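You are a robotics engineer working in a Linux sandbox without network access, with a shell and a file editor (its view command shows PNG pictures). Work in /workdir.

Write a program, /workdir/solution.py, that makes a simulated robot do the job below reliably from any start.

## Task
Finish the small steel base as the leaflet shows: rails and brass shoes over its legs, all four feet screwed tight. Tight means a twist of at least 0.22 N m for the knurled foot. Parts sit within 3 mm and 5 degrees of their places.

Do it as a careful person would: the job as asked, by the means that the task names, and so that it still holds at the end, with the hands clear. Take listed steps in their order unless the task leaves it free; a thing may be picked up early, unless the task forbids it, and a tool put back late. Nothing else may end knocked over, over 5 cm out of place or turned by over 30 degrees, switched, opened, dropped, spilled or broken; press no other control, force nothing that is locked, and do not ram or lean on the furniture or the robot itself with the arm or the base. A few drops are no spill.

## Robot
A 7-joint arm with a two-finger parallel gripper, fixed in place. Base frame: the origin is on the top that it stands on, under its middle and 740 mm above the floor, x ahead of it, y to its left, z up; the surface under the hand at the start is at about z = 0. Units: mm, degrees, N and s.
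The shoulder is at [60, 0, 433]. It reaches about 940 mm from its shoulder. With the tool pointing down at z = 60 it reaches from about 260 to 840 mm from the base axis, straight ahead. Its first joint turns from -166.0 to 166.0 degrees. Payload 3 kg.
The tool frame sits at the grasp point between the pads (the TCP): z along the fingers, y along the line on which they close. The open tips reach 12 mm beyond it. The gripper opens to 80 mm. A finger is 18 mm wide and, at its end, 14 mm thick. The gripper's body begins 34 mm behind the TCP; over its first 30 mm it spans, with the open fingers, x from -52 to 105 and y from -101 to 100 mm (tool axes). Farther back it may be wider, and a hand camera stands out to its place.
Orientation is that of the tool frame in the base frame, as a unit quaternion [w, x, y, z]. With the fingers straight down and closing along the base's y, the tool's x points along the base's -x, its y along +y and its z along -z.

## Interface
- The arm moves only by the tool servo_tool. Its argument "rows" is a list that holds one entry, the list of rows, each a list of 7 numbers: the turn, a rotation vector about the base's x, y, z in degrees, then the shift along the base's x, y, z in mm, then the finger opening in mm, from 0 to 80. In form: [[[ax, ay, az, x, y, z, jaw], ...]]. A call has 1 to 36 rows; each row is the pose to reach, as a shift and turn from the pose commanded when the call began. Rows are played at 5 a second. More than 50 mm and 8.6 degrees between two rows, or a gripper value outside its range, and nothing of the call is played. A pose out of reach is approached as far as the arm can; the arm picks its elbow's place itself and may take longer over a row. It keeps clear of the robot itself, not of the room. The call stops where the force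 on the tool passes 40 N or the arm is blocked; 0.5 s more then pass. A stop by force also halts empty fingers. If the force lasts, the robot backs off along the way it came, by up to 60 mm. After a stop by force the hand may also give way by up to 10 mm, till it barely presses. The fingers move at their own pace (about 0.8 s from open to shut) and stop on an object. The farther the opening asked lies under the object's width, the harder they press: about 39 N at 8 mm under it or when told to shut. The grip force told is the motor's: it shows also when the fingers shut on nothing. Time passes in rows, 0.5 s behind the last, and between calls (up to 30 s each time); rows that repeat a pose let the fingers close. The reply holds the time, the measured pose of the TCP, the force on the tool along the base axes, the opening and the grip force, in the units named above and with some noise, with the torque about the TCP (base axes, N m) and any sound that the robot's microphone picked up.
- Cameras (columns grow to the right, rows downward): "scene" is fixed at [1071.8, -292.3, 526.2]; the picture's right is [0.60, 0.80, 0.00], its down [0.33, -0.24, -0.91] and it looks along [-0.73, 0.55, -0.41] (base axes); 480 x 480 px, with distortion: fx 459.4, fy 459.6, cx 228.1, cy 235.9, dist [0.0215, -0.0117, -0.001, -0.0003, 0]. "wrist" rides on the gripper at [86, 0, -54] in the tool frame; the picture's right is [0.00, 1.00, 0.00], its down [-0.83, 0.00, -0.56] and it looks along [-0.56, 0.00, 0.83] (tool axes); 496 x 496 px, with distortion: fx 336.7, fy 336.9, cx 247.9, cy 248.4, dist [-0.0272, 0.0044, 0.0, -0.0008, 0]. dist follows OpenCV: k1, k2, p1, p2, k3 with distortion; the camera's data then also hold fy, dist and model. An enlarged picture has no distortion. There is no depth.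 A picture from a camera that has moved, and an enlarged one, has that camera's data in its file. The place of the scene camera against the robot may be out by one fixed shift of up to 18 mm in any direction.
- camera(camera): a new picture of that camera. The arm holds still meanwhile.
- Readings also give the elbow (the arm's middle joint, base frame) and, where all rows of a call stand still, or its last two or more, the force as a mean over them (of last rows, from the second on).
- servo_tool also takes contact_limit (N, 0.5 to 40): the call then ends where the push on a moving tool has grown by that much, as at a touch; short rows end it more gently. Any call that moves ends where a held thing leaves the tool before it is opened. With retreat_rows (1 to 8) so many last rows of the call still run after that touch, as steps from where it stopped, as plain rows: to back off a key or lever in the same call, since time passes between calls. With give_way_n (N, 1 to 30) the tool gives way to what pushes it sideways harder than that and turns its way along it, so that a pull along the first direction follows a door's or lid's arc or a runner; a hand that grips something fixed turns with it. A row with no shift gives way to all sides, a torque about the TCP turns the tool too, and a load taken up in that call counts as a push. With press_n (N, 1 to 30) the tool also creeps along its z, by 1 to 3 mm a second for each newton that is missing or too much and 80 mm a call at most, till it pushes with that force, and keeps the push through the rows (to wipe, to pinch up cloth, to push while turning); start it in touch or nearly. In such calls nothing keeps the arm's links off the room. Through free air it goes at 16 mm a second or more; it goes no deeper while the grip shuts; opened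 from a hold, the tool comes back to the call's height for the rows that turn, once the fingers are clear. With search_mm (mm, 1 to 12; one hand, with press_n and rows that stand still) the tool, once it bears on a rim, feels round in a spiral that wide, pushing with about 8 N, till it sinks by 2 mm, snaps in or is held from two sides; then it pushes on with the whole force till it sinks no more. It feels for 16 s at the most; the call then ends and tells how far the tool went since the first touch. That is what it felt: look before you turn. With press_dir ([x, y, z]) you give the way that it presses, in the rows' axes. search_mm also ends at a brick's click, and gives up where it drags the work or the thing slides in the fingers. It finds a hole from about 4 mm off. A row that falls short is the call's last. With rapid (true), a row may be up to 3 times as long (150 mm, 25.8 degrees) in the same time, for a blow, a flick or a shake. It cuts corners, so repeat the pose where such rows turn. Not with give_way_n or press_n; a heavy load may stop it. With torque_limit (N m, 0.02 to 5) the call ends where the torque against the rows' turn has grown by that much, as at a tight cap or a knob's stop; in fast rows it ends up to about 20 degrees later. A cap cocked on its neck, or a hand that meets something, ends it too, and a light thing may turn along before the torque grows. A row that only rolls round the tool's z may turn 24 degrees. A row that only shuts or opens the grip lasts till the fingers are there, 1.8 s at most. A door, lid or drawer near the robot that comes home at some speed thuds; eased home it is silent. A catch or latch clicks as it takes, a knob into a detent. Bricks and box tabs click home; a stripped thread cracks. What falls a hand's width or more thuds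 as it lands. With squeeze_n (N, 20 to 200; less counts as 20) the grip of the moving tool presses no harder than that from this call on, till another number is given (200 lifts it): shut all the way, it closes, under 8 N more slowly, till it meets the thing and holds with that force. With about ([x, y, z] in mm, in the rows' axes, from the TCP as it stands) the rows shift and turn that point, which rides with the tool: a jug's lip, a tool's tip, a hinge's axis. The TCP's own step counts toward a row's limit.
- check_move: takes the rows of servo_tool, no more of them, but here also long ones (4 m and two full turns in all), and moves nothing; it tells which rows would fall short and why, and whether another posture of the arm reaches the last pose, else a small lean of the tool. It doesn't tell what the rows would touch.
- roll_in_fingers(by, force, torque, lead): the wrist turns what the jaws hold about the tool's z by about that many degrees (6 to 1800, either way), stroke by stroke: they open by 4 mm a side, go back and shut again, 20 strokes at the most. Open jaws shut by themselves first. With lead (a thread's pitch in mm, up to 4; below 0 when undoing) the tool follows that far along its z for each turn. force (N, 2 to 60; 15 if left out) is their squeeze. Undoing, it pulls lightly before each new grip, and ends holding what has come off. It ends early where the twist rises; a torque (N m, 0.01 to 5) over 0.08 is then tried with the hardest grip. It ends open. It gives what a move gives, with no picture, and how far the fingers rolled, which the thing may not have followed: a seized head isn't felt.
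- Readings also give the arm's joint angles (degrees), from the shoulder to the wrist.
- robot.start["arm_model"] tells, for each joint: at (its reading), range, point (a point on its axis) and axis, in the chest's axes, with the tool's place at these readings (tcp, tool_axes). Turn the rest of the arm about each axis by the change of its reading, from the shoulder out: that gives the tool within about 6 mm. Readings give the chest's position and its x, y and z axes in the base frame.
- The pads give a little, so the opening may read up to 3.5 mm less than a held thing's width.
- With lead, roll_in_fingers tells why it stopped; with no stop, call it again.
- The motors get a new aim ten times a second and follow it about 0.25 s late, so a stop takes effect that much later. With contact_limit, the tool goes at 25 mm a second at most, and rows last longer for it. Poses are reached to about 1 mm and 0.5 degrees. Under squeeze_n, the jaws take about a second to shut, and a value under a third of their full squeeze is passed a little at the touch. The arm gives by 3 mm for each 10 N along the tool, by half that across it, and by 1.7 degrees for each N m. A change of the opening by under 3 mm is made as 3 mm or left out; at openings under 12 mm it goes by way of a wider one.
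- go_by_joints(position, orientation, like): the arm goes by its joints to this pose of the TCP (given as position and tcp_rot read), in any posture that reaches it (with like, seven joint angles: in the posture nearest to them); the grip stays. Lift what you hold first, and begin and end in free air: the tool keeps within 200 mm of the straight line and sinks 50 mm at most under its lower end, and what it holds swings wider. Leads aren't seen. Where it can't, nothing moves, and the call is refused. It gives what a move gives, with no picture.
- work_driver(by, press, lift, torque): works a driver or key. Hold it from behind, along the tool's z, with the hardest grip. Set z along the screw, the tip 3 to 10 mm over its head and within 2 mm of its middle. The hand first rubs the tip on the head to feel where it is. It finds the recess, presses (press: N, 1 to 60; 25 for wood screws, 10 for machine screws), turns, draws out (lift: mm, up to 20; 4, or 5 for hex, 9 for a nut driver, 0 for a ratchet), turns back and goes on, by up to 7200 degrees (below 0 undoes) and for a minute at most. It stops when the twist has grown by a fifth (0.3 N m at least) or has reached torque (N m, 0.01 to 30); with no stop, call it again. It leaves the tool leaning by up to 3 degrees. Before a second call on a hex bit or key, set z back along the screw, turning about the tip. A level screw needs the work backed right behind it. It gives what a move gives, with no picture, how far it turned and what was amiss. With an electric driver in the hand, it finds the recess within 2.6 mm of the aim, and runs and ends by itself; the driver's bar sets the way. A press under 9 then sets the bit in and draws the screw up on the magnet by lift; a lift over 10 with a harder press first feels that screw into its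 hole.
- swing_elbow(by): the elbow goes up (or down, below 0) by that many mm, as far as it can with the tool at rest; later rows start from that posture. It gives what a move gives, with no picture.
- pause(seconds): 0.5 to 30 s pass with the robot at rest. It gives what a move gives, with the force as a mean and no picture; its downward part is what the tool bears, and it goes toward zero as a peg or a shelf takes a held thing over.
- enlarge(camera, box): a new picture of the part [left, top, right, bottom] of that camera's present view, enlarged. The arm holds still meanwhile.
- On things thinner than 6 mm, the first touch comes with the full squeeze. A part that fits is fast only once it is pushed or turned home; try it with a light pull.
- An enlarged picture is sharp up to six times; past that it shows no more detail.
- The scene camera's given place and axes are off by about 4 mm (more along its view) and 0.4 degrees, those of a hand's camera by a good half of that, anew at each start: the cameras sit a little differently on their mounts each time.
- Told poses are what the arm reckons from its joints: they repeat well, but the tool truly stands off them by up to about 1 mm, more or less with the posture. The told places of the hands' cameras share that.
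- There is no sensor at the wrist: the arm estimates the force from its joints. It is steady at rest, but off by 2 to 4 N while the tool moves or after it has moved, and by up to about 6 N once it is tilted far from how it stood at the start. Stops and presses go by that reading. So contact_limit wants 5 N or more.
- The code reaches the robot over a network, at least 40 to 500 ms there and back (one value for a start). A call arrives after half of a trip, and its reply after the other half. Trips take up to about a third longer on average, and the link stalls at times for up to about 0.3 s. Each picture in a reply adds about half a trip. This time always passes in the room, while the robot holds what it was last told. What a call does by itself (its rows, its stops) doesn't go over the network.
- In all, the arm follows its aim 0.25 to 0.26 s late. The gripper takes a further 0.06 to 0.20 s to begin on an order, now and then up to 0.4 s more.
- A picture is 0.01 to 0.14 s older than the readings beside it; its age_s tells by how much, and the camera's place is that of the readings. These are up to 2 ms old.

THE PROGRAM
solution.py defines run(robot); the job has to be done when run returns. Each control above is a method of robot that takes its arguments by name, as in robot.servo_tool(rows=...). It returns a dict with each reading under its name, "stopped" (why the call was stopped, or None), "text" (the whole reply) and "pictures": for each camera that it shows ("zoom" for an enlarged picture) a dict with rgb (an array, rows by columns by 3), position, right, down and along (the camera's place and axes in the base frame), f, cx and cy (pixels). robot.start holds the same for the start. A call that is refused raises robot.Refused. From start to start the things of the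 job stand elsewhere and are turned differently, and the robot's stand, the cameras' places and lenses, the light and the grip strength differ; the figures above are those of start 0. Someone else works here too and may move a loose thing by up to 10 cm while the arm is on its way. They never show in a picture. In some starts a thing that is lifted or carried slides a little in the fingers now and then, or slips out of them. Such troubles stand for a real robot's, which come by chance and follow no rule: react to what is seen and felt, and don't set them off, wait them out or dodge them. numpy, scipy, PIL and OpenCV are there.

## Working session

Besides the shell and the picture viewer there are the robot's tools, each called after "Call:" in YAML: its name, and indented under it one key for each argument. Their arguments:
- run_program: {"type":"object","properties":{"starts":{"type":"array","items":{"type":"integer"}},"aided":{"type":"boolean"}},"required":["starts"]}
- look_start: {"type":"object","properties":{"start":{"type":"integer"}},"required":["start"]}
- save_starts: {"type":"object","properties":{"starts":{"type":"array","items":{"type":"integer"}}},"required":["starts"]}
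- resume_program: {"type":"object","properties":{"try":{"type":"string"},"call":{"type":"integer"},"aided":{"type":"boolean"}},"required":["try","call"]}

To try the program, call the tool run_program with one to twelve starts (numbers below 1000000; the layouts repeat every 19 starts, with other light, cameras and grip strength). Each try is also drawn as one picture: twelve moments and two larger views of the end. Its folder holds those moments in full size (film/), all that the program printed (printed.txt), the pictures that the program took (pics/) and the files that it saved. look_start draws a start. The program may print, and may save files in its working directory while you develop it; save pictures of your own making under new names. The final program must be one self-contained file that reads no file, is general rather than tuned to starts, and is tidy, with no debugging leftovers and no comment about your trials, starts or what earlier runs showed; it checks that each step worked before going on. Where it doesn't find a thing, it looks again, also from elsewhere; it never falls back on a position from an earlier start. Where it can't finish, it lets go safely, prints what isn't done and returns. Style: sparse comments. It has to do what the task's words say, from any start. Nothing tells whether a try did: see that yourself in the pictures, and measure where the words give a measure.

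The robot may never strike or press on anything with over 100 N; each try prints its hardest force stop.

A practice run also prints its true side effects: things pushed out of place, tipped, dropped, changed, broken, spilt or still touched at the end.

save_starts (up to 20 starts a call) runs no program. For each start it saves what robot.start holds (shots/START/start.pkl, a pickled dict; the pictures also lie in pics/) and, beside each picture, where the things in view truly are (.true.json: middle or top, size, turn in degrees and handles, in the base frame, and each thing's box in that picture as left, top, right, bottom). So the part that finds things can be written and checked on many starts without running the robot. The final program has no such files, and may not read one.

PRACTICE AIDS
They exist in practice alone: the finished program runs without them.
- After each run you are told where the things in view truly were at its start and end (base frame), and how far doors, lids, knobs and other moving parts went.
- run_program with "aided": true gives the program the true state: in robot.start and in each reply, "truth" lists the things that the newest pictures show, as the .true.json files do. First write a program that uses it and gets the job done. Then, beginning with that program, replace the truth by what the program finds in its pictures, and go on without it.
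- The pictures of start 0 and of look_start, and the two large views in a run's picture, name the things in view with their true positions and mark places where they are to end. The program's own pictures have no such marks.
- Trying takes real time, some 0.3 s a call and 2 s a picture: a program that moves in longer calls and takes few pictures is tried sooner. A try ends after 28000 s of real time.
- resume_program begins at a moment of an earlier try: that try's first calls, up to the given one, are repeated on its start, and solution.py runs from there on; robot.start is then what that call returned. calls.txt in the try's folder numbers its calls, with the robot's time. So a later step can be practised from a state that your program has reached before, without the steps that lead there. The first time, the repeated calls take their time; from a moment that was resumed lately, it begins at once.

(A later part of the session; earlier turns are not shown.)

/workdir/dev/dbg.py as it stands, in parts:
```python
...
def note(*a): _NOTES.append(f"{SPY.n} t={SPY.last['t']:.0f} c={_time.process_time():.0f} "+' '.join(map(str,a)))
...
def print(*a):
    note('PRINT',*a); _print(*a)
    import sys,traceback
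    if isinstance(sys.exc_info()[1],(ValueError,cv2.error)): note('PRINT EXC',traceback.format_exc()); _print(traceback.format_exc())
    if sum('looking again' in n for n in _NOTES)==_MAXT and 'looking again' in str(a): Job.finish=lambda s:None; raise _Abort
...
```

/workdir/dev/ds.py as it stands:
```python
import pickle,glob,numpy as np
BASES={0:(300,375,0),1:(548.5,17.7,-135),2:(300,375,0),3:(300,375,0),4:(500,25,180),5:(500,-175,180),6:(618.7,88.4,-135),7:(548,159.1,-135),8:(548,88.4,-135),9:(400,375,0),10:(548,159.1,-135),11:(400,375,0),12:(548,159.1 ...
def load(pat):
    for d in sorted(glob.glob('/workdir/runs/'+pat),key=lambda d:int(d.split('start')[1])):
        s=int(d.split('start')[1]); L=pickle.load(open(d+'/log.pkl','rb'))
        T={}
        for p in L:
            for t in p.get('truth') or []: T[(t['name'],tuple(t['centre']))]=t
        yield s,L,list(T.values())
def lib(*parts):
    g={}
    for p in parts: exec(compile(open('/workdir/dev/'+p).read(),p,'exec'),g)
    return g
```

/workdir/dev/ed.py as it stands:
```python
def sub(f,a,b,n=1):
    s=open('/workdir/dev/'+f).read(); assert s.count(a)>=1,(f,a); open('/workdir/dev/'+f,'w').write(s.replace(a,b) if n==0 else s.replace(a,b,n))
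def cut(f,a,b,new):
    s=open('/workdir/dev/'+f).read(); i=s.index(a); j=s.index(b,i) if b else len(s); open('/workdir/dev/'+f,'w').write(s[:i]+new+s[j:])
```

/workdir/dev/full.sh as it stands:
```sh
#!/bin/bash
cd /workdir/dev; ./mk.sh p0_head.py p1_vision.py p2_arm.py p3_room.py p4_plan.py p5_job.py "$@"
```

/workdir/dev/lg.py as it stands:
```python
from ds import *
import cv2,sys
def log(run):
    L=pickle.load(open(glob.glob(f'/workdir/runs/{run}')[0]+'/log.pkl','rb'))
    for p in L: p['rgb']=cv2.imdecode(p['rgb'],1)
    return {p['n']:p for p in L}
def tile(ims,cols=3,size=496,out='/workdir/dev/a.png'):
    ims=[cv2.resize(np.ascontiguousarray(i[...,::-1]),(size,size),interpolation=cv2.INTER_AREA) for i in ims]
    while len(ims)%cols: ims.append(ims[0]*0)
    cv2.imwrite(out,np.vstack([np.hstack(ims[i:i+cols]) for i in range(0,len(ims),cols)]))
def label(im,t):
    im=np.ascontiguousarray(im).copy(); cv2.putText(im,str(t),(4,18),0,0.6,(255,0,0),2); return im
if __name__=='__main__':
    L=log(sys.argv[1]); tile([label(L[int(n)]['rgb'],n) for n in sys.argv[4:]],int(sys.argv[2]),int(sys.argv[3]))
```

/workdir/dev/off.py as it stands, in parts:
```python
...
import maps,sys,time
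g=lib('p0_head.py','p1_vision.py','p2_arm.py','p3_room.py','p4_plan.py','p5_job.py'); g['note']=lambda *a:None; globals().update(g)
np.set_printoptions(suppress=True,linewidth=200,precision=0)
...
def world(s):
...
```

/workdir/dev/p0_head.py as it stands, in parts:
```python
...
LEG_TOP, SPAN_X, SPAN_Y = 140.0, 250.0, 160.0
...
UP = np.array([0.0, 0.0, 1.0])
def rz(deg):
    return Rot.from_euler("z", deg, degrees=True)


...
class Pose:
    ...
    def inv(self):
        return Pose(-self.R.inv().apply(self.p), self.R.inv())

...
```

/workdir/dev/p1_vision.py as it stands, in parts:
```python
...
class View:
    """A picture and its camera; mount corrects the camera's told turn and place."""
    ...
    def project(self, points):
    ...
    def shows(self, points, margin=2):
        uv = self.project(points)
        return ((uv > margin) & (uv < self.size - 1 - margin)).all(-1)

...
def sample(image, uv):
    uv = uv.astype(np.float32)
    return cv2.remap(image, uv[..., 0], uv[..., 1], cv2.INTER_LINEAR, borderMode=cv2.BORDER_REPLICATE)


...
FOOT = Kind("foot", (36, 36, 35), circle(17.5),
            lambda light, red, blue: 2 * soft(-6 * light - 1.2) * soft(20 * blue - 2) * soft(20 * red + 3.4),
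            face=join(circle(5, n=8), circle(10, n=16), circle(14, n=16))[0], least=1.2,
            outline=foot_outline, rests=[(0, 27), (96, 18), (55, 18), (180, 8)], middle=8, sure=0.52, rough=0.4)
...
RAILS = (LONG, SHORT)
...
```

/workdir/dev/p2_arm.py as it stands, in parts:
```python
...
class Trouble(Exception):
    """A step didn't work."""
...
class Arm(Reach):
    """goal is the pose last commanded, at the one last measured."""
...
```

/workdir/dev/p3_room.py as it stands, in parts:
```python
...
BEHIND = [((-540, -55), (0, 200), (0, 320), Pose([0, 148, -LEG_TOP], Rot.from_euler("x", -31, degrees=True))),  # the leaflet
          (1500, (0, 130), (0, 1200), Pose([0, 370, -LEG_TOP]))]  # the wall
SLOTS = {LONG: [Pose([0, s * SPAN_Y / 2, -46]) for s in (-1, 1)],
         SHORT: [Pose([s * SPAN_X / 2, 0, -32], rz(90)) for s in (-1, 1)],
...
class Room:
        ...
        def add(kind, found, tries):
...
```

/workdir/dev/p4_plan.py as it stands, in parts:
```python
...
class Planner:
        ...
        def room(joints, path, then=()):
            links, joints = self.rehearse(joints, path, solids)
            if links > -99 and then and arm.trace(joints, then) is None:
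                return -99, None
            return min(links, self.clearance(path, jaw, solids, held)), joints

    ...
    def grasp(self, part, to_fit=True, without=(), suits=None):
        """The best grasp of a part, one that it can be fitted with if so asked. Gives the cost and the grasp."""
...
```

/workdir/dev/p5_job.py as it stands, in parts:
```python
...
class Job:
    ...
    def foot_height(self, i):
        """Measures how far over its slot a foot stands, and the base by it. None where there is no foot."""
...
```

View /workdir/dev/a.png

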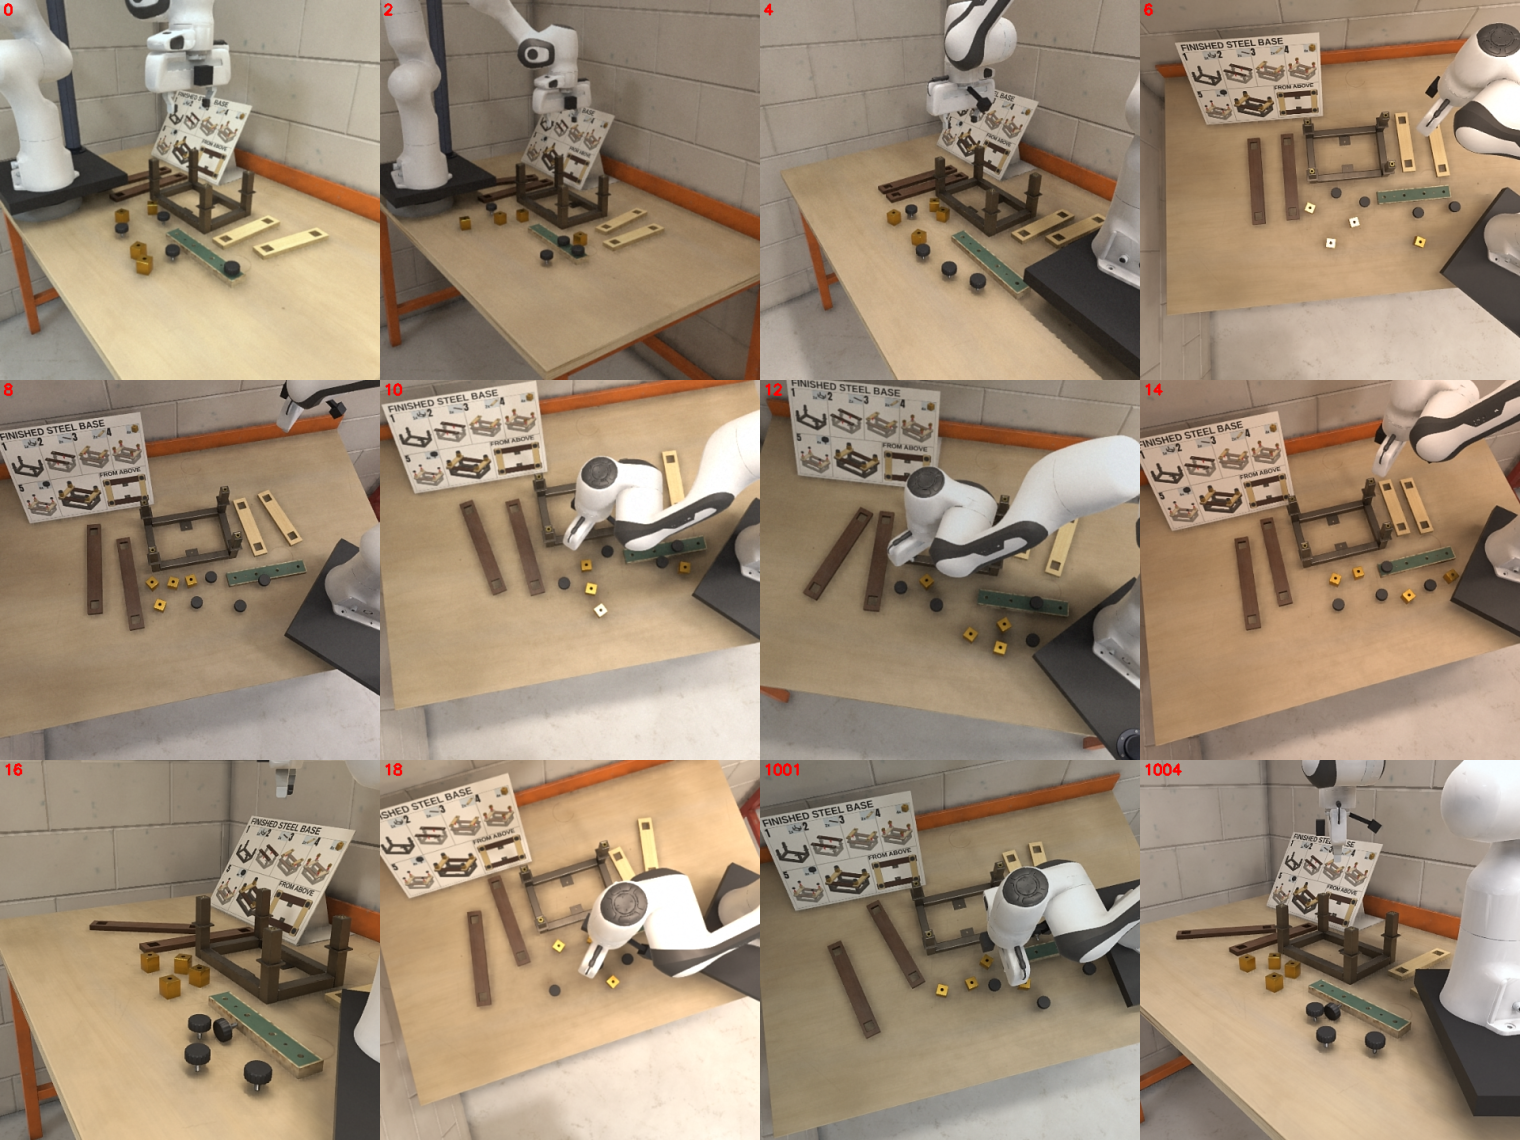

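```bash
cd /workdir/dev; cat > x0.py <<'EOF'
from off import *
import cv2
for s in (0,2,4,6,8,10,14,16,18):
    job=world(s); st=pickle.load(open(f'/workdir/shots/{s}/start.pkl','rb')); v=View(st['pictures']['scene']); B=job.room.base
    out=[]
    for x in (0,100,200,300,400):
        def orange(P):
            c=sample(v.rgb,v.project(B(P))[None])[0].astype(float); return (c[:,0]>1.9*c[:,1])&v.shows(B(P))
        ys=np.arange(250,600,1.); o=orange(np.c_[x+0*ys,ys,0*ys-140])
        if o.sum()<10: continue
        y0=ys[o][0]; zs=np.arange(0,200,1.); o=orange(np.c_[x+0*zs,y0+0*zs,zs-140])
        out.append((x,int(y0),int(zs[o][-1]) if o.any() else None))
    print(s,out)
EOF
python3 x0.py
```

```text
0 [(0, 354, 60), (100, 367, 52), (200, 359, 55), (300, 368, 52)]
2 [(0, 359, 65), (100, 357, 65), (200, 355, 66), (300, 353, 64), (400, 352, 65)]
4 [(0, 385, 65), (100, 387, 64)]
6 [(0, 363, 62), (100, 363, 61), (200, 364, 61), (300, 364, 67), (400, 362, 73)]
8 [(0, 362, 62), (100, 361, 62), (200, 361, 61), (300, 362, 59), (400, 361, 37)]
10 [(0, 378, 55), (100, 379, 49), (200, 379, 53), (300, 380, 55), (400, 380, 48)]
14 [(0, 362, 72), (100, 362, 71), (200, 362, 71)]
16 []
18 [(0, 372, 58), (100, 371, 58), (200, 371, 58), (300, 369, 61), (400, 369, 22)]
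```

```bash
cd /workdir/dev; grep calib ../runs/029_start147/notes.txt; cat > x0.py <<'EOF'
from off import *
import lg,re
L=lg.log('029_start147'); t=[l for l in open('/workdir/runs/029_start147/notes.txt') if 'calib' in l][0]
mount=np.array([float(x) for x in re.findall(r'-?\d+\.\d*',t.split('[')[1])])
B=Pose([548,159,140],rz(-135))
for n in (405,408,396):
    v=View(L[n],mount); e=B.inv()(v.eye); out=[]
    for x in (0,100,200,250,300):
        def orange(P):
            c=sample(v.rgb,v.project(B(P))[None])[0].astype(float); return (c[:,0]>1.7*c[:,1])&v.shows(B(P))
        ys=np.arange(280,600,1.); o=orange(np.c_[x+0*ys,ys,0*ys-140])
        if o.sum()<10: continue
        y0,y1=ys[o][0],ys[o][-1]
        out.append((x,int(y0),int(y1)))
    print(n,e+[0,0,140],out)
EOF
python3 x0.py
```

```text
31 t=49 c=5 calib 9 [ 0.02  0.01  0.2  -0.41 -0.23  6.7 ]
405 [ -1.  -3. 772.] [(0, 353, 395), (100, 353, 392), (200, 354, 394), (250, 353, 393), (300, 353, 393)]
408 [  -2. -134.  772.] [(0, 352, 406), (100, 352, 404), (200, 353, 407), (250, 352, 396), (300, 352, 385)]
396 [279. 240. 122.] [(0, 352, 433), (100, 402, 442), (200, 352, 374)]
```

```bash
cd /workdir/dev; cat > e.py <<'EOF'
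from ed import *
sub('p3_room.py',"          (1500, (0, 130), (0, 1200), Pose([0, 370, -LEG_TOP]))]  # the wall\n","          (1500, (0, 30), (0, 72), Pose([0, 349, -LEG_TOP])),  # the table's rim\n          (1500, (0, 130), (0, 1200), Pose([0, 370, -LEG_TOP]))]  # the wall\n")
EOF
python3 e.py; for s in 152 156 162 164 165; do echo == $s; grep -E "PICK|SET|again|shut " ../runs/029_start$s/notes.txt | grep -B2 -A4 again | cut -c1-130 | head -24; done | head -90
```

```text
== 152
125 t=308 c=84 shut 43.7
127 t=311 c=85 SET DOWN 0 [ 34. 421.  15.]
129 t=321 c=85 PRINT the arm was stopped: stopped in row 4: the held thing left the tool; looking again
151 t=362 c=92 PICK long walnut rail [-12. 435.   7.] 0 grip [-57.  -0.   1.] tilt 10 jaw 58 lifts 2
158 t=378 c=92 shut 43.7
179 t=421 c=94 PICK short maple rail [612. 433.   5.] 0 grip [-12.   0.   1.] tilt 10 jaw 58 lifts 2
186 t=437 c=95 shut 43.4
== 156
61 t=100 c=23 shut 30.0
63 t=103 c=23 SET DOWN 0 [509. 372.  27.]
64 t=108 c=23 PRINT the arm was stopped: stopped in row 19: the held thing left the tool; looking again
78 t=127 c=33 PICK brass shoe [569. 165.  17.] 0 grip [ 0.  0. -8.] tilt 7 jaw 44 lifts 2
84 t=146 c=34 PRINT the brass shoe isn't where it was; looking again
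107 t=191 c=42 PICK long walnut rail [765. 104.   7.] 0 grip [-57.  -0.   1.] tilt 10 jaw 58 lifts 2
114 t=207 c=43 shut 43.7
117 t=212 c=43 PRINT the arm was stopped: stopped in row 6: the held thing left the tool; looking again
141 t=250 c=51 PICK long walnut rail [766. 105.   7.] 0 grip [-57.   0.   1.] tilt 10 jaw 58 lifts 2
148 t=267 c=52 shut 43.7
166 t=302 c=54 PICK long walnut rail [696. 107.   7.] 0 grip [75.  0.  1.] tilt 10 jaw 58 lifts 2
173 t=318 c=54 shut 43.7
--
300 t=632 c=100 PICK brass shoe [511. 372.  17.] 0 grip [ 0.  0. -8.] tilt 0 jaw 44 lifts 2
307 t=649 c=100 shut 30.0
310 t=654 c=100 PRINT the arm was stopped: stopped in row 3: the held thing left the tool; looking again
327 t=683 c=103 PICK brass shoe [512. 368.  18.] 0 grip [ 0.  0. -8.] tilt 0 jaw 44 lifts 2
334 t=698 c=104 shut 30.0
351 t=730 c=105 PICK brass shoe [452. 289.  17.] 0 grip [ 0.  0. -8.] tilt 0 jaw 44 lifts 2
358 t=745 c=105 shut 30.0
== 162
91 t=161 c=32 shut 43.7
101 t=184 c=36 PICK long walnut rail [740. 432.   7.] 0 grip [63.  0.  1.] tilt 10 jaw 58 lifts 2
109 t=204 c=37 PRINT the fingers met something on the way to the long walnut rail; looking again
120 t=222 c=48 PICK long walnut rail [793. 461.   7.] 0 grip [146.   4.   6.] tilt 30 jaw 27 lifts 2
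127 t=248 c=48 shut 14.3
142 t=284 c=53 PICK long walnut rail [659. 392.   7.] 0 grip [69.  0.  1.] tilt 10 jaw 58 lifts 2
149 t=300 c=53 shut 43.7
--
206 t=420 c=63 PICK short maple rail [497. -75.   7.] 0 grip [-30.   0.  -0.] tilt 0 jaw 58 lifts 2
213 t=438 c=63 shut 43.7
214 t=439 c=63 PRINT the arm was stopped: stopped in row 4: the held thing left the tool; looking again
233 t=472 c=69 PICK short maple rail [497. -73.   6.] 0 grip [-30.   0.  -0.] tilt 0 jaw 58 lifts 2
240 t=490 c=69 shut 43.7
266 t=539 c=73 PICK brass shoe [395. 357.  17.] 0 grip [ 0.  0. -8.] tilt 0 jaw 44 lifts 2
271 t=550 c=73 shut 29.9
== 164
126 t=297 c=42 PICK long walnut rail [605. 458.   7.] 0 grip [57.  0.  1.] tilt 10 jaw 58 lifts 2
133 t=315 c=43 shut 43.5
134 t=317 c=43 PRINT the arm was stopped: stopped in row 4: the held thing left the tool; looking again
156 t=366 c=49 PICK long walnut rail [607. 458.   7.] 0 grip [57.  0.  1.] tilt 10 jaw 58 lifts 2
163 t=385 c=50 shut 43.5
181 t=432 c=56 PICK short maple rail [356. -89.   7.] 0 grip [12. -0.  1.] tilt 10 jaw 58 lifts 2
186 t=446 c=56 shut 43.4
--
301 t=732 c=70 PICK brass shoe [263. 209.  17.] 0 grip [ 0.  0. -8.] tilt 0 jaw 44 lifts 2
308 t=750 c=70 shut 29.9
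311 t=756 c=70 PRINT the arm was stopped: stopped in row 9: the held thing left the tool; looking again
326 t=786 c=73 PICK brass shoe [273. 229.  17.] 0 grip [ 0.  0. -8.] tilt 0 jaw 44 lifts 2
333 t=804 c=73 shut 29.9
349 t=838 c=74 PICK brass shoe [220. 258.  17.] 0 grip [ 0.  0. -8.] tilt 0 jaw 44 lifts 2
356 t=857 c=75 shut 29.9
== 165
166 t=392 c=60 PICK short maple rail [ 287. -262.    6.] 0 grip [-54.   0.   1.] tilt 10 jaw 58 lifts 2
173 t=411 c=60 shut 43.4
174 t=414 c=60 PRINT the arm was stopped: stopped in row 8: the held thing left the tool; looking again
188 t=436 c=67 PICK short maple rail [ 287. -271.    6.] 0 grip [-54.  -0.   1.] tilt 10 jaw 58 lifts 2
195 t=464 c=67 shut 43.4
197 t=467 c=69 SET DOWN 0 [ 302. -373.   15.]
215 t=508 c=73 PICK short maple rail [ 287. -320.    7.] 0 grip [-30.   0.  -0.] tilt 0 jaw 58 lifts 2
```

```bash
cd /workdir/dev; cat stress.py stress.sh; cat dbg.py; cat mk.sh
```

```text
# practice only: opens the fingers now and then to exercise the recovery; no screwing
_MAXT=14
_rng=None; _DROP={'in':None,'n':0}
_pick=Job.pick
def _pick2(self,grasp):
    global _rng,JOB
    JOB=self
    if _rng is None: _rng=np.random.default_rng(int(abs(self.arm.camera.p[0])*1e4+abs(self.arm.home[0])*100))
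    _DROP['in']=None
    if _DROP['n']<6 and _rng.random()<0.3: _DROP['in']=(0,_rng.uniform(.45,1)) if _rng.random()<0.6 else (1,_rng.uniform(.1,1))
    return _pick(self,grasp)
Job.pick=_pick2
_play=Arm.play
def _play2(self,poses,*a,**k):
    d=_DROP['in']
    if d and JOB.held and len(poses)>3 and not k:
        if d[0]: _DROP['in']=(0,d[1])
        else:
            _DROP['in']=None; _DROP['n']+=1
            _play(self,poses[:max(int(len(poses)*d[1]),1)],*a)
            note('DROP',JOB.held.kind.name,JOB.room.base.inv()(self.at.p).round()+UP*140)
            _play(self,[self.goal]*2,jaw=round(self.opening+10)); _play(self,[self.goal]*6,jaw=0); self.goal=self.at
            raise Trouble('the held thing left the tool')
    return _play(self,poses,*a,**k)
Arm.play=_play2
def _screw(self,i):
    if self.foot_height(i) is None:
        self.room.filled.discard((FOOT,i)); raise Trouble("the foot wasn't seen in its leg")
    self.tight.add(i)
Job.screw=_screw
#!/bin/bash
cd /workdir/dev; ./full.sh; cat stress.py >> ../solution.py; python3 -m py_compile ../solution.py


import pickle as _pk, time as _time
np.set_printoptions(suppress=True,linewidth=250,precision=2)
_LOG=[];_CALLS=[];_NOTES=[]
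def note(*a): _NOTES.append(f"{SPY.n} t={SPY.last['t']:.0f} c={_time.process_time():.0f} "+' '.join(map(str,a)))
_print=print
class _Abort(BaseException): pass
_MAXT=9
def print(*a):
    note('PRINT',*a); _print(*a)
    import sys,traceback
    if isinstance(sys.exc_info()[1],(ValueError,cv2.error)): note('PRINT EXC',traceback.format_exc()); _print(traceback.format_exc())
    if sum('looking again' in n for n in _NOTES)==_MAXT and 'looking again' in str(a): Job.finish=lambda s:None; raise _Abort
class _Spy:
    def __init__(s,r): s.r=r; s.start=r.start; s.Refused=r.Refused; s.n=0; s.last=r.start; s.truth={}
    def __getattr__(s,name):
        f=getattr(s.r,name)
        def g(**kw):
            rep=f(**kw); s.n+=1
            if 'position' in rep: s.last=rep
            for p in rep.get('pictures',{}).values():
                _LOG.append(dict(p,rgb=cv2.imencode('.jpg',p['rgb'],[1,97])[1],n=s.n,tag='wide' if name=='camera' else 'zoom',truth=rep.get('truth'),tcp=s.last['position'],quat=s.last['tcp_rot'],opening=s.last['opening']))
            if rep.get('stopped') and 'as much as was asked' not in rep['stopped'] and name=='servo_tool': note('STOPPED',rep['stopped'])
            if any(k.startswith(('sound','heard')) for k in rep): note('SOUND',[(k,v) for k,v in rep.items() if k.startswith(('sound','heard'))])
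            _CALLS.append(f"{s.n} {name} { {k:v for k,v in kw.items() if k!='rows'} } rows={len(kw['rows'][0]) if 'rows' in kw else ''} | "+' ; '.join(l for l in rep['text'].split('\n') if not l.startswith(('chest','elbow','joints allow'))))
            return rep
        return g
_run=run
def run(robot):
    global SPY
    SPY=_Spy(robot); t0=_time.time()
    try: _run(SPY)
    except _Abort: pass
    finally:
        note('real',round(_time.time()-t0))
        _pk.dump(_LOG,open('log.pkl','wb')); open('spy.txt','w').write('\n'.join(_CALLS)); open('notes.txt','w').write('\n'.join(_NOTES)+'\n')
#!/bin/bash
cd /workdir/dev; cat "$@" dbg.py > ../solution.py; python3 -m py_compile ../solution.py
```

```bash
cd /workdir/dev; sed -i 's/_MAXT=9/_MAXT=14/' dbg.py; cat > stress.py <<'EOF'

# practice only: opens the fingers now and then to exercise the recovery; no screwing
_MAXT=16
_rng=None; _DROP={'on':False,'n':0}
_pick=Job.pick
def _pick2(self,grasp):
    global _rng,JOB
    JOB=self
    if _rng is None: _rng=np.random.default_rng(int(abs(self.arm.camera.p[0])*1e4+abs(self.arm.home[0])*100))
    _DROP['on']=grasp.part.kind not in RAILS and bool(self.room.filled) and _DROP['n']<3 and _rng.random()<0.4
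    return _pick(self,grasp)
Job.pick=_pick2
_play=Arm.play
def _play2(self,poses,*a,**k):
    if _DROP['on'] and JOB.held and len(poses)>3 and not k:
        out=(np.abs(JOB.room.base.inv()(np.array([p.p for p in poses])))[:,:2]-(153,108)).max(1)
        hit=np.nonzero((out>12)&(out<45))[0]
        if len(hit):
            _DROP['on']=False; _DROP['n']+=1
            _play(self,poses[:_rng.choice(hit)+1],*a)
            note('DROP',JOB.held.kind.name,JOB.room.base.inv()(self.at.p).round()+UP*140)
            _play(self,[self.goal]*2,jaw=round(self.opening+10)); _play(self,[self.goal]*6,jaw=0); self.goal=self.at
            raise Trouble('the held thing left the tool')
    return _play(self,poses,*a,**k)
Arm.play=_play2
def _screw(self,i):
    if self.foot_height(i) is None:
        self.room.filled.discard((FOOT,i)); raise Trouble("the foot wasn't seen in its leg")
    self.tight.add(i)
Job.screw=_screw
EOF
./stress.sh
```

```text
(no output)
```

Call:
run_program:
  starts: [166,167,168,169,170,171,172,173,174,175]
  aided: false

```text
start 166: the program ran to its end; ended at 1279 s after 617 calls; force stops 0; side effects: none; picture: runs/030_start166/film.png
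truly, at the start (base frame, mm): long walnut rail middle [671.0, 343.0, 7.0], turned -46.0 degrees; long walnut rail middle [708.0, 449.0, 7.0], turned -48.0 degrees; short maple rail middle [429.0, -23.0, 7.0], turned -46.0 degrees; short maple rail middle [367.0, -68.0, 7.0], turned -46.0 degrees; brass leg shoe middle [471.0, 310.0, 17.0], turned -83.0 degrees; brass leg shoe middle [253.0, 246.0, 17.0], turned 157.0 degrees; brass leg shoe middle [421.0, 255.0, 17.0], turned -43.0 degrees; brass leg shoe middle [165.0, 119.0, 17.0], turned -27.0 degrees; knurled foot middle [325.0, 284.0, 18.0], turned 131.0 degrees; knurled foot middle [423.0, 377.0, 18.0], turned -85.0 degrees; knurled foot middle [210.0, 182.0, 18.0], turned -84.0 degrees; knurled foot middle [352.0, 196.0, 22.0], turned 174.0 degrees; small steel base middle [548.0, 159.0, 70.0], turned -135.0 degrees
truly, at the end (base frame, mm): long walnut rail middle [492.0, 217.0, 87.0], turned -135.0 degrees; long walnut rail middle [605.0, 103.0, 87.0], turned -135.0 degrees; short maple rail middle [636.0, 248.0, 101.0], turned 135.0 degrees; short maple rail middle [459.0, 71.0, 101.0], turned -45.0 degrees; brass leg shoe middle [516.0, 15.0, 125.0], turned 45.0 degrees; brass leg shoe middle [403.0, 128.0, 125.0], turned 135.0 degrees; brass leg shoe middle [580.0, 305.0, 125.0], turned -135.0 degrees; brass leg shoe middle [693.0, 191.0, 125.0], turned 135.0 degrees; knurled foot middle [580.0, 305.0, 151.0], turned 131.0 degrees; knurled foot middle [403.0, 129.0, 151.0], turned -99.0 degrees; knurled foot middle [693.0, 191.0, 151.0], turned -127.0 degrees; knurled foot middle [516.0, 15.0, 151.0], turned -111.0 degrees; small steel base middle [548.0, 160.0, 70.0], turned -135.0 degrees
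the arm was stopped: stopped in row 7: the held thing left the tool; looking again
the arm was stopped: stopped in row 9: the held thing left the tool; looking again
the arm was stopped: stopped in row 5: the held thing left the tool; looking again
the arm was stopped: stopped in row 8: the held thing left the tool; looking again
the arm was stopped: stopped in row 5: the held thing left the tool; looking again
the held thing left the tool; looking again
The base is finished.

start 167: the program ran to its end; ended at 1087 s after 554 calls; force stops 0; side effects: sb shoe3 was dropped, not set down; sb shoe1 was dropped, not set down; sb shoe0 was dropped, not set down; picture: runs/030_start167/film.png
truly, at the start (base frame, mm): long walnut rail middle [212.0, 350.0, 7.0], turned 91.0 degrees; long walnut rail middle [32.0, 290.0, 7.0], turned -42.0 degrees; short maple rail middle [615.0, 379.0, 7.0], turned 93.0 degrees; short maple rail middle [715.0, 369.0, 7.0], turned 102.0 degrees; brass leg shoe middle [453.0, 200.0, 17.0], turned 9.0 degrees; brass leg shoe middle [322.0, 208.0, 17.0], turned 74.0 degrees; brass leg shoe middle [346.0, 96.0, 17.0], turned -173.0 degrees; brass leg shoe middle [268.0, 97.0, 17.0], turned -74.0 degrees; knurled foot middle [513.0, 210.0, 22.0], turned 0.0 degrees; knurled foot middle [392.0, 207.0, 18.0], turned -59.0 degrees; knurled foot middle [632.0, 38.0, 18.0], turned -115.0 degrees; knurled foot middle [496.0, 41.0, 18.0], turned -53.0 degrees; small steel base middle [400.0, 375.0, 70.0], turned 0.0 degrees
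truly, at the end (base frame, mm): long walnut rail middle [400.0, 455.0, 87.0], turned 0.0 degrees; long walnut rail middle [399.0, 295.0, 87.0], turned 180.0 degrees; short maple rail middle [274.0, 375.0, 101.0], turned 90.0 degrees; short maple rail middle [524.0, 374.0, 101.0], turned 90.0 degrees; brass leg shoe middle [524.0, 455.0, 125.0], turned 0.0 degrees; brass leg shoe middle [274.0, 295.0, 125.0], turned 180.0 degrees; brass leg shoe middle [275.0, 455.0, 125.0], turned -90.0 degrees; brass leg shoe middle [524.0, 294.0, 125.0], turned 90.0 degrees; knurled foot middle [524.0, 294.0, 151.0], turned 0.0 degrees; knurled foot middle [525.0, 454.0, 151.0], turned -63.0 degrees; knurled foot middle [274.0, 295.0, 151.0], turned -57.0 degrees; knurled foot middle [275.0, 455.0, 151.0], turned 6.0 degrees; small steel base middle [400.0, 375.0, 70.0], turned 0.0 degrees
the held thing left the tool; looking again
the held thing left the tool; looking again
the held thing left the tool; looking again
The base is finished.

start 168: the program ran to its end; ended at 1962 s after 887 calls; force stops 1, the hardest at 40 N; side effects: none; picture: runs/030_start168/film.png
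truly, at the start (base frame, mm): long walnut rail middle [477.0, -531.0, 7.0], turned -137.0 degrees; long walnut rail middle [638.0, -582.0, 7.0], turned 11.0 degrees; short maple rail middle [75.0, -352.0, 7.0], turned -139.0 degrees; brass leg shoe middle [460.0, -343.0, 17.0], turned -92.0 degrees; brass leg shoe middle [530.0, -330.0, 17.0], turned 142.0 degrees; brass leg shoe middle [449.0, -227.0, 17.0], turned -130.0 degrees; brass leg shoe middle [411.0, -294.0, 17.0], turned -25.0 degrees; knurled foot middle [242.0, 7.0, 18.0], turned -100.0 degrees; knurled foot middle [310.0, -110.0, 18.0], turned 143.0 degrees; knurled foot middle [352.0, -95.0, 18.0], turned 133.0 degrees; knurled foot middle [330.0, -10.0, 18.0], turned -146.0 degrees; small steel base middle [301.0, -406.0, 70.0], turned 135.0 degrees
truly, at the end (base frame, mm): long walnut rail middle [245.0, -461.0, 87.0], turned 135.0 degrees; long walnut rail middle [359.0, -349.0, 87.0], turned -45.0 degrees; short maple rail middle [390.0, -495.0, 101.0], turned -135.0 degrees; short maple rail middle [215.0, -317.0, 101.0], turned -135.0 degrees; brass leg shoe middle [333.0, -550.0, 125.0], turned -136.0 degrees; brass leg shoe middle [271.0, -261.0, 125.0], turned -45.0 degrees; brass leg shoe middle [158.0, -373.0, 125.0], turned -135.0 degrees; brass leg shoe middle [447.0, -438.0, 125.0], turned 135.0 degrees; knurled foot middle [447.0, -438.0, 151.0], turned 35.0 degrees; knurled foot middle [157.0, -373.0, 151.0], turned 87.0 degrees; knurled foot middle [333.0, -551.0, 151.0], turned 82.0 degrees; knurled foot middle [217.0, -267.0, 18.0], turned 74.0 degrees; small steel base middle [302.0, -406.0, 70.0], turned 135.0 degrees
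the held thing left the tool; looking again
the held thing left the tool; looking again
the held thing left the tool; looking again
no way was found to take the foot; looking again
no way was found to take the foot; looking again
no way was found to take the foot; looking again
no way was found to take the foot; looking again
no way was found to take the foot; looking again
no way was found to take the foot; looking again
no way was found to take the foot; looking again
no way was found to take the foot; looking again
no way was found to take the foot; looking again
no way was found to take the foot; looking again
no way was found to take the foot; looking again
no way was found to take the foot; looking again
no way was found to take the foot; looking again

start 169: the program ran to its end; ended at 1112 s after 521 calls; force stops 0; side effects: none; picture: runs/030_start169/film.png
truly, at the start (base frame, mm): long walnut rail middle [746.0, 251.0, 7.0], turned -46.0 degrees; long walnut rail middle [819.0, 345.0, 7.0], turned -42.0 degrees; short maple rail middle [472.0, -55.0, 7.0], turned -48.0 degrees; short maple rail middle [344.0, -104.0, 7.0], turned -14.0 degrees; brass leg shoe middle [551.0, 277.0, 17.0], turned 28.0 degrees; brass leg shoe middle [363.0, 217.0, 17.0], turned 127.0 degrees; brass leg shoe middle [338.0, 174.0, 17.0], turned -134.0 degrees; brass leg shoe middle [512.0, 186.0, 17.0], turned -87.0 degrees; knurled foot middle [265.0, 192.0, 18.0], turned -64.0 degrees; knurled foot middle [419.0, 256.0, 18.0], turned 131.0 degrees; knurled foot middle [327.0, 103.0, 18.0], turned -129.0 degrees; knurled foot middle [220.0, 84.0, 18.0], turned -155.0 degrees
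truly, at the end (base frame, mm): long walnut rail middle [560.0, 145.0, 87.0], turned -135.0 degrees; long walnut rail middle [673.0, 32.0, 87.0], turned 45.0 degrees; short maple rail middle [706.0, 176.0, 101.0], turned -45.0 degrees; short maple rail middle [530.0, 0.0, 101.0], turned -45.0 degrees; brass leg shoe middle [472.0, 56.0, 125.0], turned 135.0 degrees; brass leg shoe middle [585.0, -57.0, 125.0], turned 135.0 degrees; brass leg shoe middle [649.0, 233.0, 125.0], turned -135.0 degrees; brass leg shoe middle [762.0, 120.0, 125.0], turned -135.0 degrees; knurled foot middle [649.0, 233.0, 151.0], turned 161.0 degrees; knurled foot middle [762.0, 120.0, 151.0], turned -164.0 degrees; knurled foot middle [585.0, -57.0, 151.0], turned -178.0 degrees; knurled foot middle [472.0, 57.0, 151.0], turned -141.0 degrees; small steel base middle [617.0, 88.0, 70.0], turned -135.0 degrees
the held thing left the tool; looking again
the held thing left the tool; looking again
The base is finished.

start 170: the program ran to its end; ended at 1392 s after 651 calls; force stops 0; side effects: sb shoe3 was dropped, not set down; sb shoe2 was dropped, not set down; picture: runs/030_start170/film.png
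truly, at the start (base frame, mm): long walnut rail middle [692.0, 328.0, 7.0], turned -43.0 degrees; long walnut rail middle [718.0, 479.0, 7.0], turned -55.0 degrees; short maple rail middle [407.0, 21.0, 7.0], turned -37.0 degrees; short maple rail middle [391.0, -99.0, 7.0], turned -57.0 degrees; brass leg shoe middle [507.0, 333.0, 17.0], turned 172.0 degrees; brass leg shoe middle [177.0, 188.0, 17.0], turned 59.0 degrees; brass leg shoe middle [306.0, 356.0, 17.0], turned -110.0 degrees; brass leg shoe middle [421.0, 263.0, 17.0], turned 6.0 degrees; knurled foot middle [454.0, 462.0, 18.0], turned -97.0 degrees; knurled foot middle [296.0, 271.0, 18.0], turned 68.0 degrees; knurled foot middle [372.0, 327.0, 18.0], turned 154.0 degrees; knurled foot middle [175.0, 90.0, 18.0], turned -179.0 degrees
truly, at the end (base frame, mm): long walnut rail middle [491.0, 217.0, 87.0], turned -135.0 degrees; long walnut rail middle [603.0, 103.0, 87.0], turned 45.0 degrees; short maple rail middle [636.0, 249.0, 101.0], turned 135.0 degrees; short maple rail middle [459.0, 72.0, 101.0], turned -45.0 degrees; brass leg shoe middle [403.0, 129.0, 125.0], turned 135.0 degrees; brass leg shoe middle [580.0, 305.0, 125.0], turned -45.0 degrees; brass leg shoe middle [515.0, 15.0, 125.0], turned -45.0 degrees; brass leg shoe middle [692.0, 192.0, 125.0], turned -45.0 degrees; knurled foot middle [403.0, 129.0, 151.0], turned -111.0 degrees; knurled foot middle [580.0, 305.0, 151.0], turned 54.0 degrees; knurled foot middle [693.0, 191.0, 151.0], turned -26.0 degrees; knurled foot middle [515.0, 15.0, 151.0], turned -135.0 degrees; small steel base middle [548.0, 160.0, 70.0], turned -135.0 degrees; leaflet middle [936.0, 195.0, 133.0], turned -135.0 degrees
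the held thing left the tool; looking again
the held thing left the tool; looking again
the held thing left the tool; looking again
The base is finished.

start 171: the program ran to its end; ended at 1338 s after 610 calls; force stops 0; side effects: none; picture: runs/030_start171/film.png
truly, at the start (base frame, mm): long walnut rail middle [90.0, 334.0, 7.0], turned 93.0 degrees; long walnut rail middle [-6.0, 325.0, 7.0], turned 90.0 degrees; short maple rail middle [503.0, 382.0, 7.0], turned 89.0 degrees; short maple rail middle [612.0, 432.0, 7.0], turned 79.0 degrees; brass leg shoe middle [419.0, 87.0, 17.0], turned -156.0 degrees; brass leg shoe middle [246.0, 240.0, 17.0], turned -121.0 degrees; brass leg shoe middle [475.0, 70.0, 17.0], turned -56.0 degrees; brass leg shoe middle [239.0, 140.0, 17.0], turned -160.0 degrees; knurled foot middle [325.0, 226.0, 18.0], turned 120.0 degrees; knurled foot middle [478.0, 147.0, 18.0], turned -86.0 degrees; knurled foot middle [312.0, 100.0, 18.0], turned 7.0 degrees; knurled foot middle [617.0, 210.0, 22.0], turned 0.0 degrees
truly, at the end (base frame, mm): long walnut rail middle [300.0, 452.0, 87.0], turned -179.0 degrees; long walnut rail middle [302.0, 293.0, 87.0], turned -179.0 degrees; short maple rail middle [426.0, 373.0, 101.0], turned 91.0 degrees; short maple rail middle [176.0, 370.0, 101.0], turned 91.0 degrees; brass leg shoe middle [425.0, 453.0, 125.0], turned -90.0 degrees; brass leg shoe middle [177.0, 291.0, 125.0], turned -179.0 degrees; brass leg shoe middle [176.0, 450.0, 125.0], turned 1.0 degrees; brass leg shoe middle [427.0, 293.0, 125.0], turned 91.0 degrees; knurled foot middle [176.0, 451.0, 151.0], turned 170.0 degrees; knurled foot middle [425.0, 453.0, 151.0], turned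 -57.0 degrees; knurled foot middle [177.0, 291.0, 151.0], turned 46.0 degrees; knurled foot middle [427.0, 293.0, 151.0], turned 61.0 degrees; small steel base middle [301.0, 372.0, 70.0], turned 1.0 degrees
the arm was stopped: stopped in row 9: the held thing left the tool; looking again
the held thing left the tool; looking again
the held thing left the tool; looking again
the held thing left the tool; looking again
The base is finished.

start 172: the program ran to its end; ended at 1295 s after 562 calls; force stops 0; side effects: none; picture: runs/030_start172/film.png
truly, at the start (base frame, mm): long walnut rail middle [685.0, 186.0, 7.0], turned -42.0 degrees; long walnut rail middle [747.0, 327.0, 7.0], turned -43.0 degrees; short maple rail middle [442.0, -171.0, 7.0], turned -40.0 degrees; short maple rail middle [381.0, -271.0, 7.0], turned -44.0 degrees; brass leg shoe middle [489.0, 181.0, 17.0], turned 47.0 degrees; brass leg shoe middle [424.0, 263.0, 17.0], turned -4.0 degrees; brass leg shoe middle [531.0, 248.0, 17.0], turned 142.0 degrees; brass leg shoe middle [397.0, 186.0, 17.0], turned 99.0 degrees; knurled foot middle [333.0, 87.0, 18.0], turned -21.0 degrees; knurled foot middle [415.0, 121.0, 18.0], turned -37.0 degrees; knurled foot middle [255.0, -42.0, 22.0], turned -135.0 degrees; knurled foot middle [222.0, 122.0, 18.0], turned -96.0 degrees
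truly, at the end (base frame, mm): long walnut rail middle [492.0, 74.0, 87.0], turned -135.0 degrees; long walnut rail middle [605.0, -39.0, 87.0], turned 45.0 degrees; short maple rail middle [637.0, 108.0, 101.0], turned 135.0 degrees; short maple rail middle [461.0, -71.0, 101.0], turned -45.0 degrees; brass leg shoe middle [518.0, -127.0, 125.0], turned 45.0 degrees; brass leg shoe middle [580.0, 163.0, 125.0], turned -45.0 degrees; brass leg shoe middle [404.0, -15.0, 125.0], turned -135.0 degrees; brass leg shoe middle [693.0, 50.0, 125.0], turned 135.0 degrees; knurled foot middle [580.0, 163.0, 151.0], turned -161.0 degrees; knurled foot middle [694.0, 51.0, 151.0], turned 39.0 degrees; knurled foot middle [518.0, -127.0, 151.0], turned -89.0 degrees; knurled foot middle [404.0, -15.0, 151.0], turned -79.0 degrees; small steel base middle [549.0, 18.0, 70.0], turned -135.0 degrees
the arm was stopped: stopped in row 12: the held thing left the tool; looking again
the held thing left the tool; looking again
the held thing left the tool; looking again
the fingers met something on the way to the brass shoe; looking again
the fingers met something on the way to the brass shoe; looking again
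the held thing left the tool; looking again
The base is finished.

start 173: the program ran to its end; ended at 1552 s after 729 calls; force stops 0; side effects: none; picture: runs/030_start173/film.png
truly, at the start (base frame, mm): long walnut rail middle [84.0, 333.0, 7.0], turned 94.0 degrees; long walnut rail middle [-30.0, 320.0, 7.0], turned -104.0 degrees; short maple rail middle [502.0, 473.0, 7.0], turned 101.0 degrees; short maple rail middle [608.0, 429.0, 7.0], turned 92.0 degrees; brass leg shoe middle [259.0, 42.0, 17.0], turned -12.0 degrees; brass leg shoe middle [287.0, 150.0, 17.0], turned 100.0 degrees; brass leg shoe middle [308.0, 220.0, 17.0], turned 90.0 degrees; brass leg shoe middle [547.0, 270.0, 17.0], turned 100.0 degrees; knurled foot middle [212.0, 159.0, 18.0], turned 92.0 degrees; knurled foot middle [587.0, 127.0, 18.0], turned 37.0 degrees; knurled foot middle [549.0, 210.0, 22.0], turned 0.0 degrees; knurled foot middle [617.0, 210.0, 22.0], turned 0.0 degrees; small steel base middle [300.0, 375.0, 70.0], turned 0.0 degrees
truly, at the end (base frame, mm): long walnut rail middle [302.0, 454.0, 87.0], turned 180.0 degrees; long walnut rail middle [302.0, 294.0, 87.0], turned 0.0 degrees; short maple rail middle [427.0, 374.0, 101.0], turned 90.0 degrees; short maple rail middle [178.0, 374.0, 101.0], turned 90.0 degrees; brass leg shoe middle [427.0, 453.0, 125.0], turned 90.0 degrees; brass leg shoe middle [177.0, 294.0, 125.0], turned 180.0 degrees; brass leg shoe middle [178.0, 454.0, 125.0], turned 180.0 degrees; brass leg shoe middle [427.0, 293.0, 125.0], turned -90.0 degrees; knurled foot middle [427.0, 294.0, 151.0], turned 93.0 degrees; knurled foot middle [428.0, 454.0, 151.0], turned 85.0 degrees; knurled foot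 middle [177.0, 294.0, 151.0], turned 59.0 degrees; knurled foot middle [178.0, 454.0, 151.0], turned 62.0 degrees; small steel base middle [303.0, 374.0, 70.0], turned 0.0 degrees
the held thing left the tool; looking again
the brass shoe isn't where it was; looking again
the held thing left the tool; looking again
the arm was stopped: stopped in row 3: the held thing left the tool; looking again
the held thing left the tool; looking again
The base is finished.

start 174: the program ran to its end; ended at 1348 s after 536 calls; force stops 0; side effects: none; picture: runs/030_start174/film.png
truly, at the start (base frame, mm): long walnut rail middle [101.0, 327.0, 7.0], turned 87.0 degrees; long walnut rail middle [-1.0, 328.0, 7.0], turned 84.0 degrees; short maple rail middle [501.0, 393.0, 7.0], turned 89.0 degrees; short maple rail middle [617.0, 365.0, 7.0], turned 77.0 degrees; brass leg shoe middle [460.0, 106.0, 17.0], turned 179.0 degrees; brass leg shoe middle [250.0, 158.0, 17.0], turned 41.0 degrees; brass leg shoe middle [397.0, 124.0, 17.0], turned 122.0 degrees; brass leg shoe middle [336.0, 178.0, 17.0], turned 89.0 degrees; knurled foot middle [179.0, 224.0, 18.0], turned 43.0 degrees; knurled foot middle [717.0, 204.0, 18.0], turned 51.0 degrees; knurled foot middle [603.0, 182.0, 21.0], turned 177.0 degrees; knurled foot middle [547.0, 109.0, 18.0], turned -65.0 degrees; small steel base middle [300.0, 375.0, 70.0], turned 0.0 degrees
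truly, at the end (base frame, mm): long walnut rail middle [300.0, 454.0, 87.0], turned -180.0 degrees; long walnut rail middle [301.0, 294.0, 87.0], turned 0.0 degrees; short maple rail middle [426.0, 374.0, 101.0], turned 90.0 degrees; short maple rail middle [176.0, 373.0, 101.0], turned 90.0 degrees; brass leg shoe middle [426.0, 454.0, 125.0], turned -90.0 degrees; brass leg shoe middle [176.0, 453.0, 125.0], turned -180.0 degrees; brass leg shoe middle [406.0, 221.0, 35.0], turned 89.0 degrees; knurled foot middle [405.0, -1.0, 18.0], turned 58.0 degrees; knurled foot middle [717.0, 204.0, 18.0], turned 51.0 degrees; knurled foot middle [603.0, 182.0, 21.0], turned 177.0 degrees; knurled foot middle [547.0, 109.0, 18.0], turned -65.0 degrees; small steel base middle [301.0, 374.0, 70.0], turned 0.0 degrees
the long walnut rail isn't where it was; looking again
the held thing left the tool; looking again
the held thing left the tool; looking again
the brass shoe isn't where it was; looking again
the brass shoe isn't where it was; looking again
the brass shoe isn't where it was; looking again
the brass shoe isn't where it was; looking again
the brass shoe isn't where it was; looking again
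the brass shoe isn't where it was; looking again
no way was found to take the brass shoe; looking again
the brass shoe isn't where it was; looking again
the brass shoe isn't where it was; looking again
the brass shoe isn't where it was; looking again
the brass shoe isn't where it was; looking again
the brass shoe isn't where it was; looking again
the brass shoe isn't where it was; looking again

start 175: the program ran to its end; ended at 1419 s after 677 calls; force stops 0; side effects: sb shoe0 was dropped, not set down; sb shoe3 was dropped, not set down; sb shoe1 was dropped, not set down; picture: runs/030_start175/film.png
truly, at the start (base frame, mm): long walnut rail middle [694.0, 106.0, 7.0], turned -92.0 degrees; long walnut rail middle [763.0, 105.0, 7.0], turned -90.0 degrees; short maple rail middle [312.0, -43.0, 7.0], turned -90.0 degrees; short maple rail middle [242.0, -107.0, 7.0], turned -93.0 degrees; brass leg shoe middle [567.0, 165.0, 17.0], turned -125.0 degrees; brass leg shoe middle [450.0, 289.0, 17.0], turned -65.0 degrees; brass leg shoe middle [576.0, 300.0, 17.0], turned 107.0 degrees; brass leg shoe middle [508.0, 173.0, 17.0], turned -153.0 degrees; knurled foot middle [299.0, 295.0, 18.0], turned 95.0 degrees; knurled foot middle [573.0, 244.0, 18.0], turned -83.0 degrees; knurled foot middle [391.0, 312.0, 18.0], turned 7.0 degrees; knurled foot middle [231.0, 264.0, 18.0], turned -137.0 degrees; small steel base middle [500.0, 25.0, 70.0], turned 180.0 degrees; leaflet middle [800.0, -224.0, 133.0], turned 180.0 degrees
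truly, at the end (base frame, mm): long walnut rail middle [500.0, 106.0, 87.0], turned 0.0 degrees; long walnut rail middle [500.0, -54.0, 87.0], turned 180.0 degrees; short maple rail middle [374.0, 27.0, 101.0], turned -90.0 degrees; short maple rail middle [624.0, 26.0, 101.0], turned -90.0 degrees; brass leg shoe middle [374.0, -54.0, 125.0], turned -90.0 degrees; brass leg shoe middle [375.0, 106.0, 125.0], turned 90.0 degrees; brass leg shoe middle [624.0, -55.0, 125.0], turned 0.0 degrees; brass leg shoe middle [625.0, 105.0, 125.0], turned -180.0 degrees; knurled foot middle [624.0, -55.0, 151.0], turned 36.0 degrees; knurled foot middle [625.0, 105.0, 151.0], turned -143.0 degrees; knurled foot middle [374.0, -54.0, 151.0], turned -53.0 degrees; knurled foot middle [375.0, 106.0, 151.0], turned 135.0 degrees; small steel base middle [500.0, 25.0, 70.0], turned 180.0 degrees
the held thing left the tool; looking again
the held thing left the tool; looking again
the held thing left the tool; looking again
The base is finished.
```

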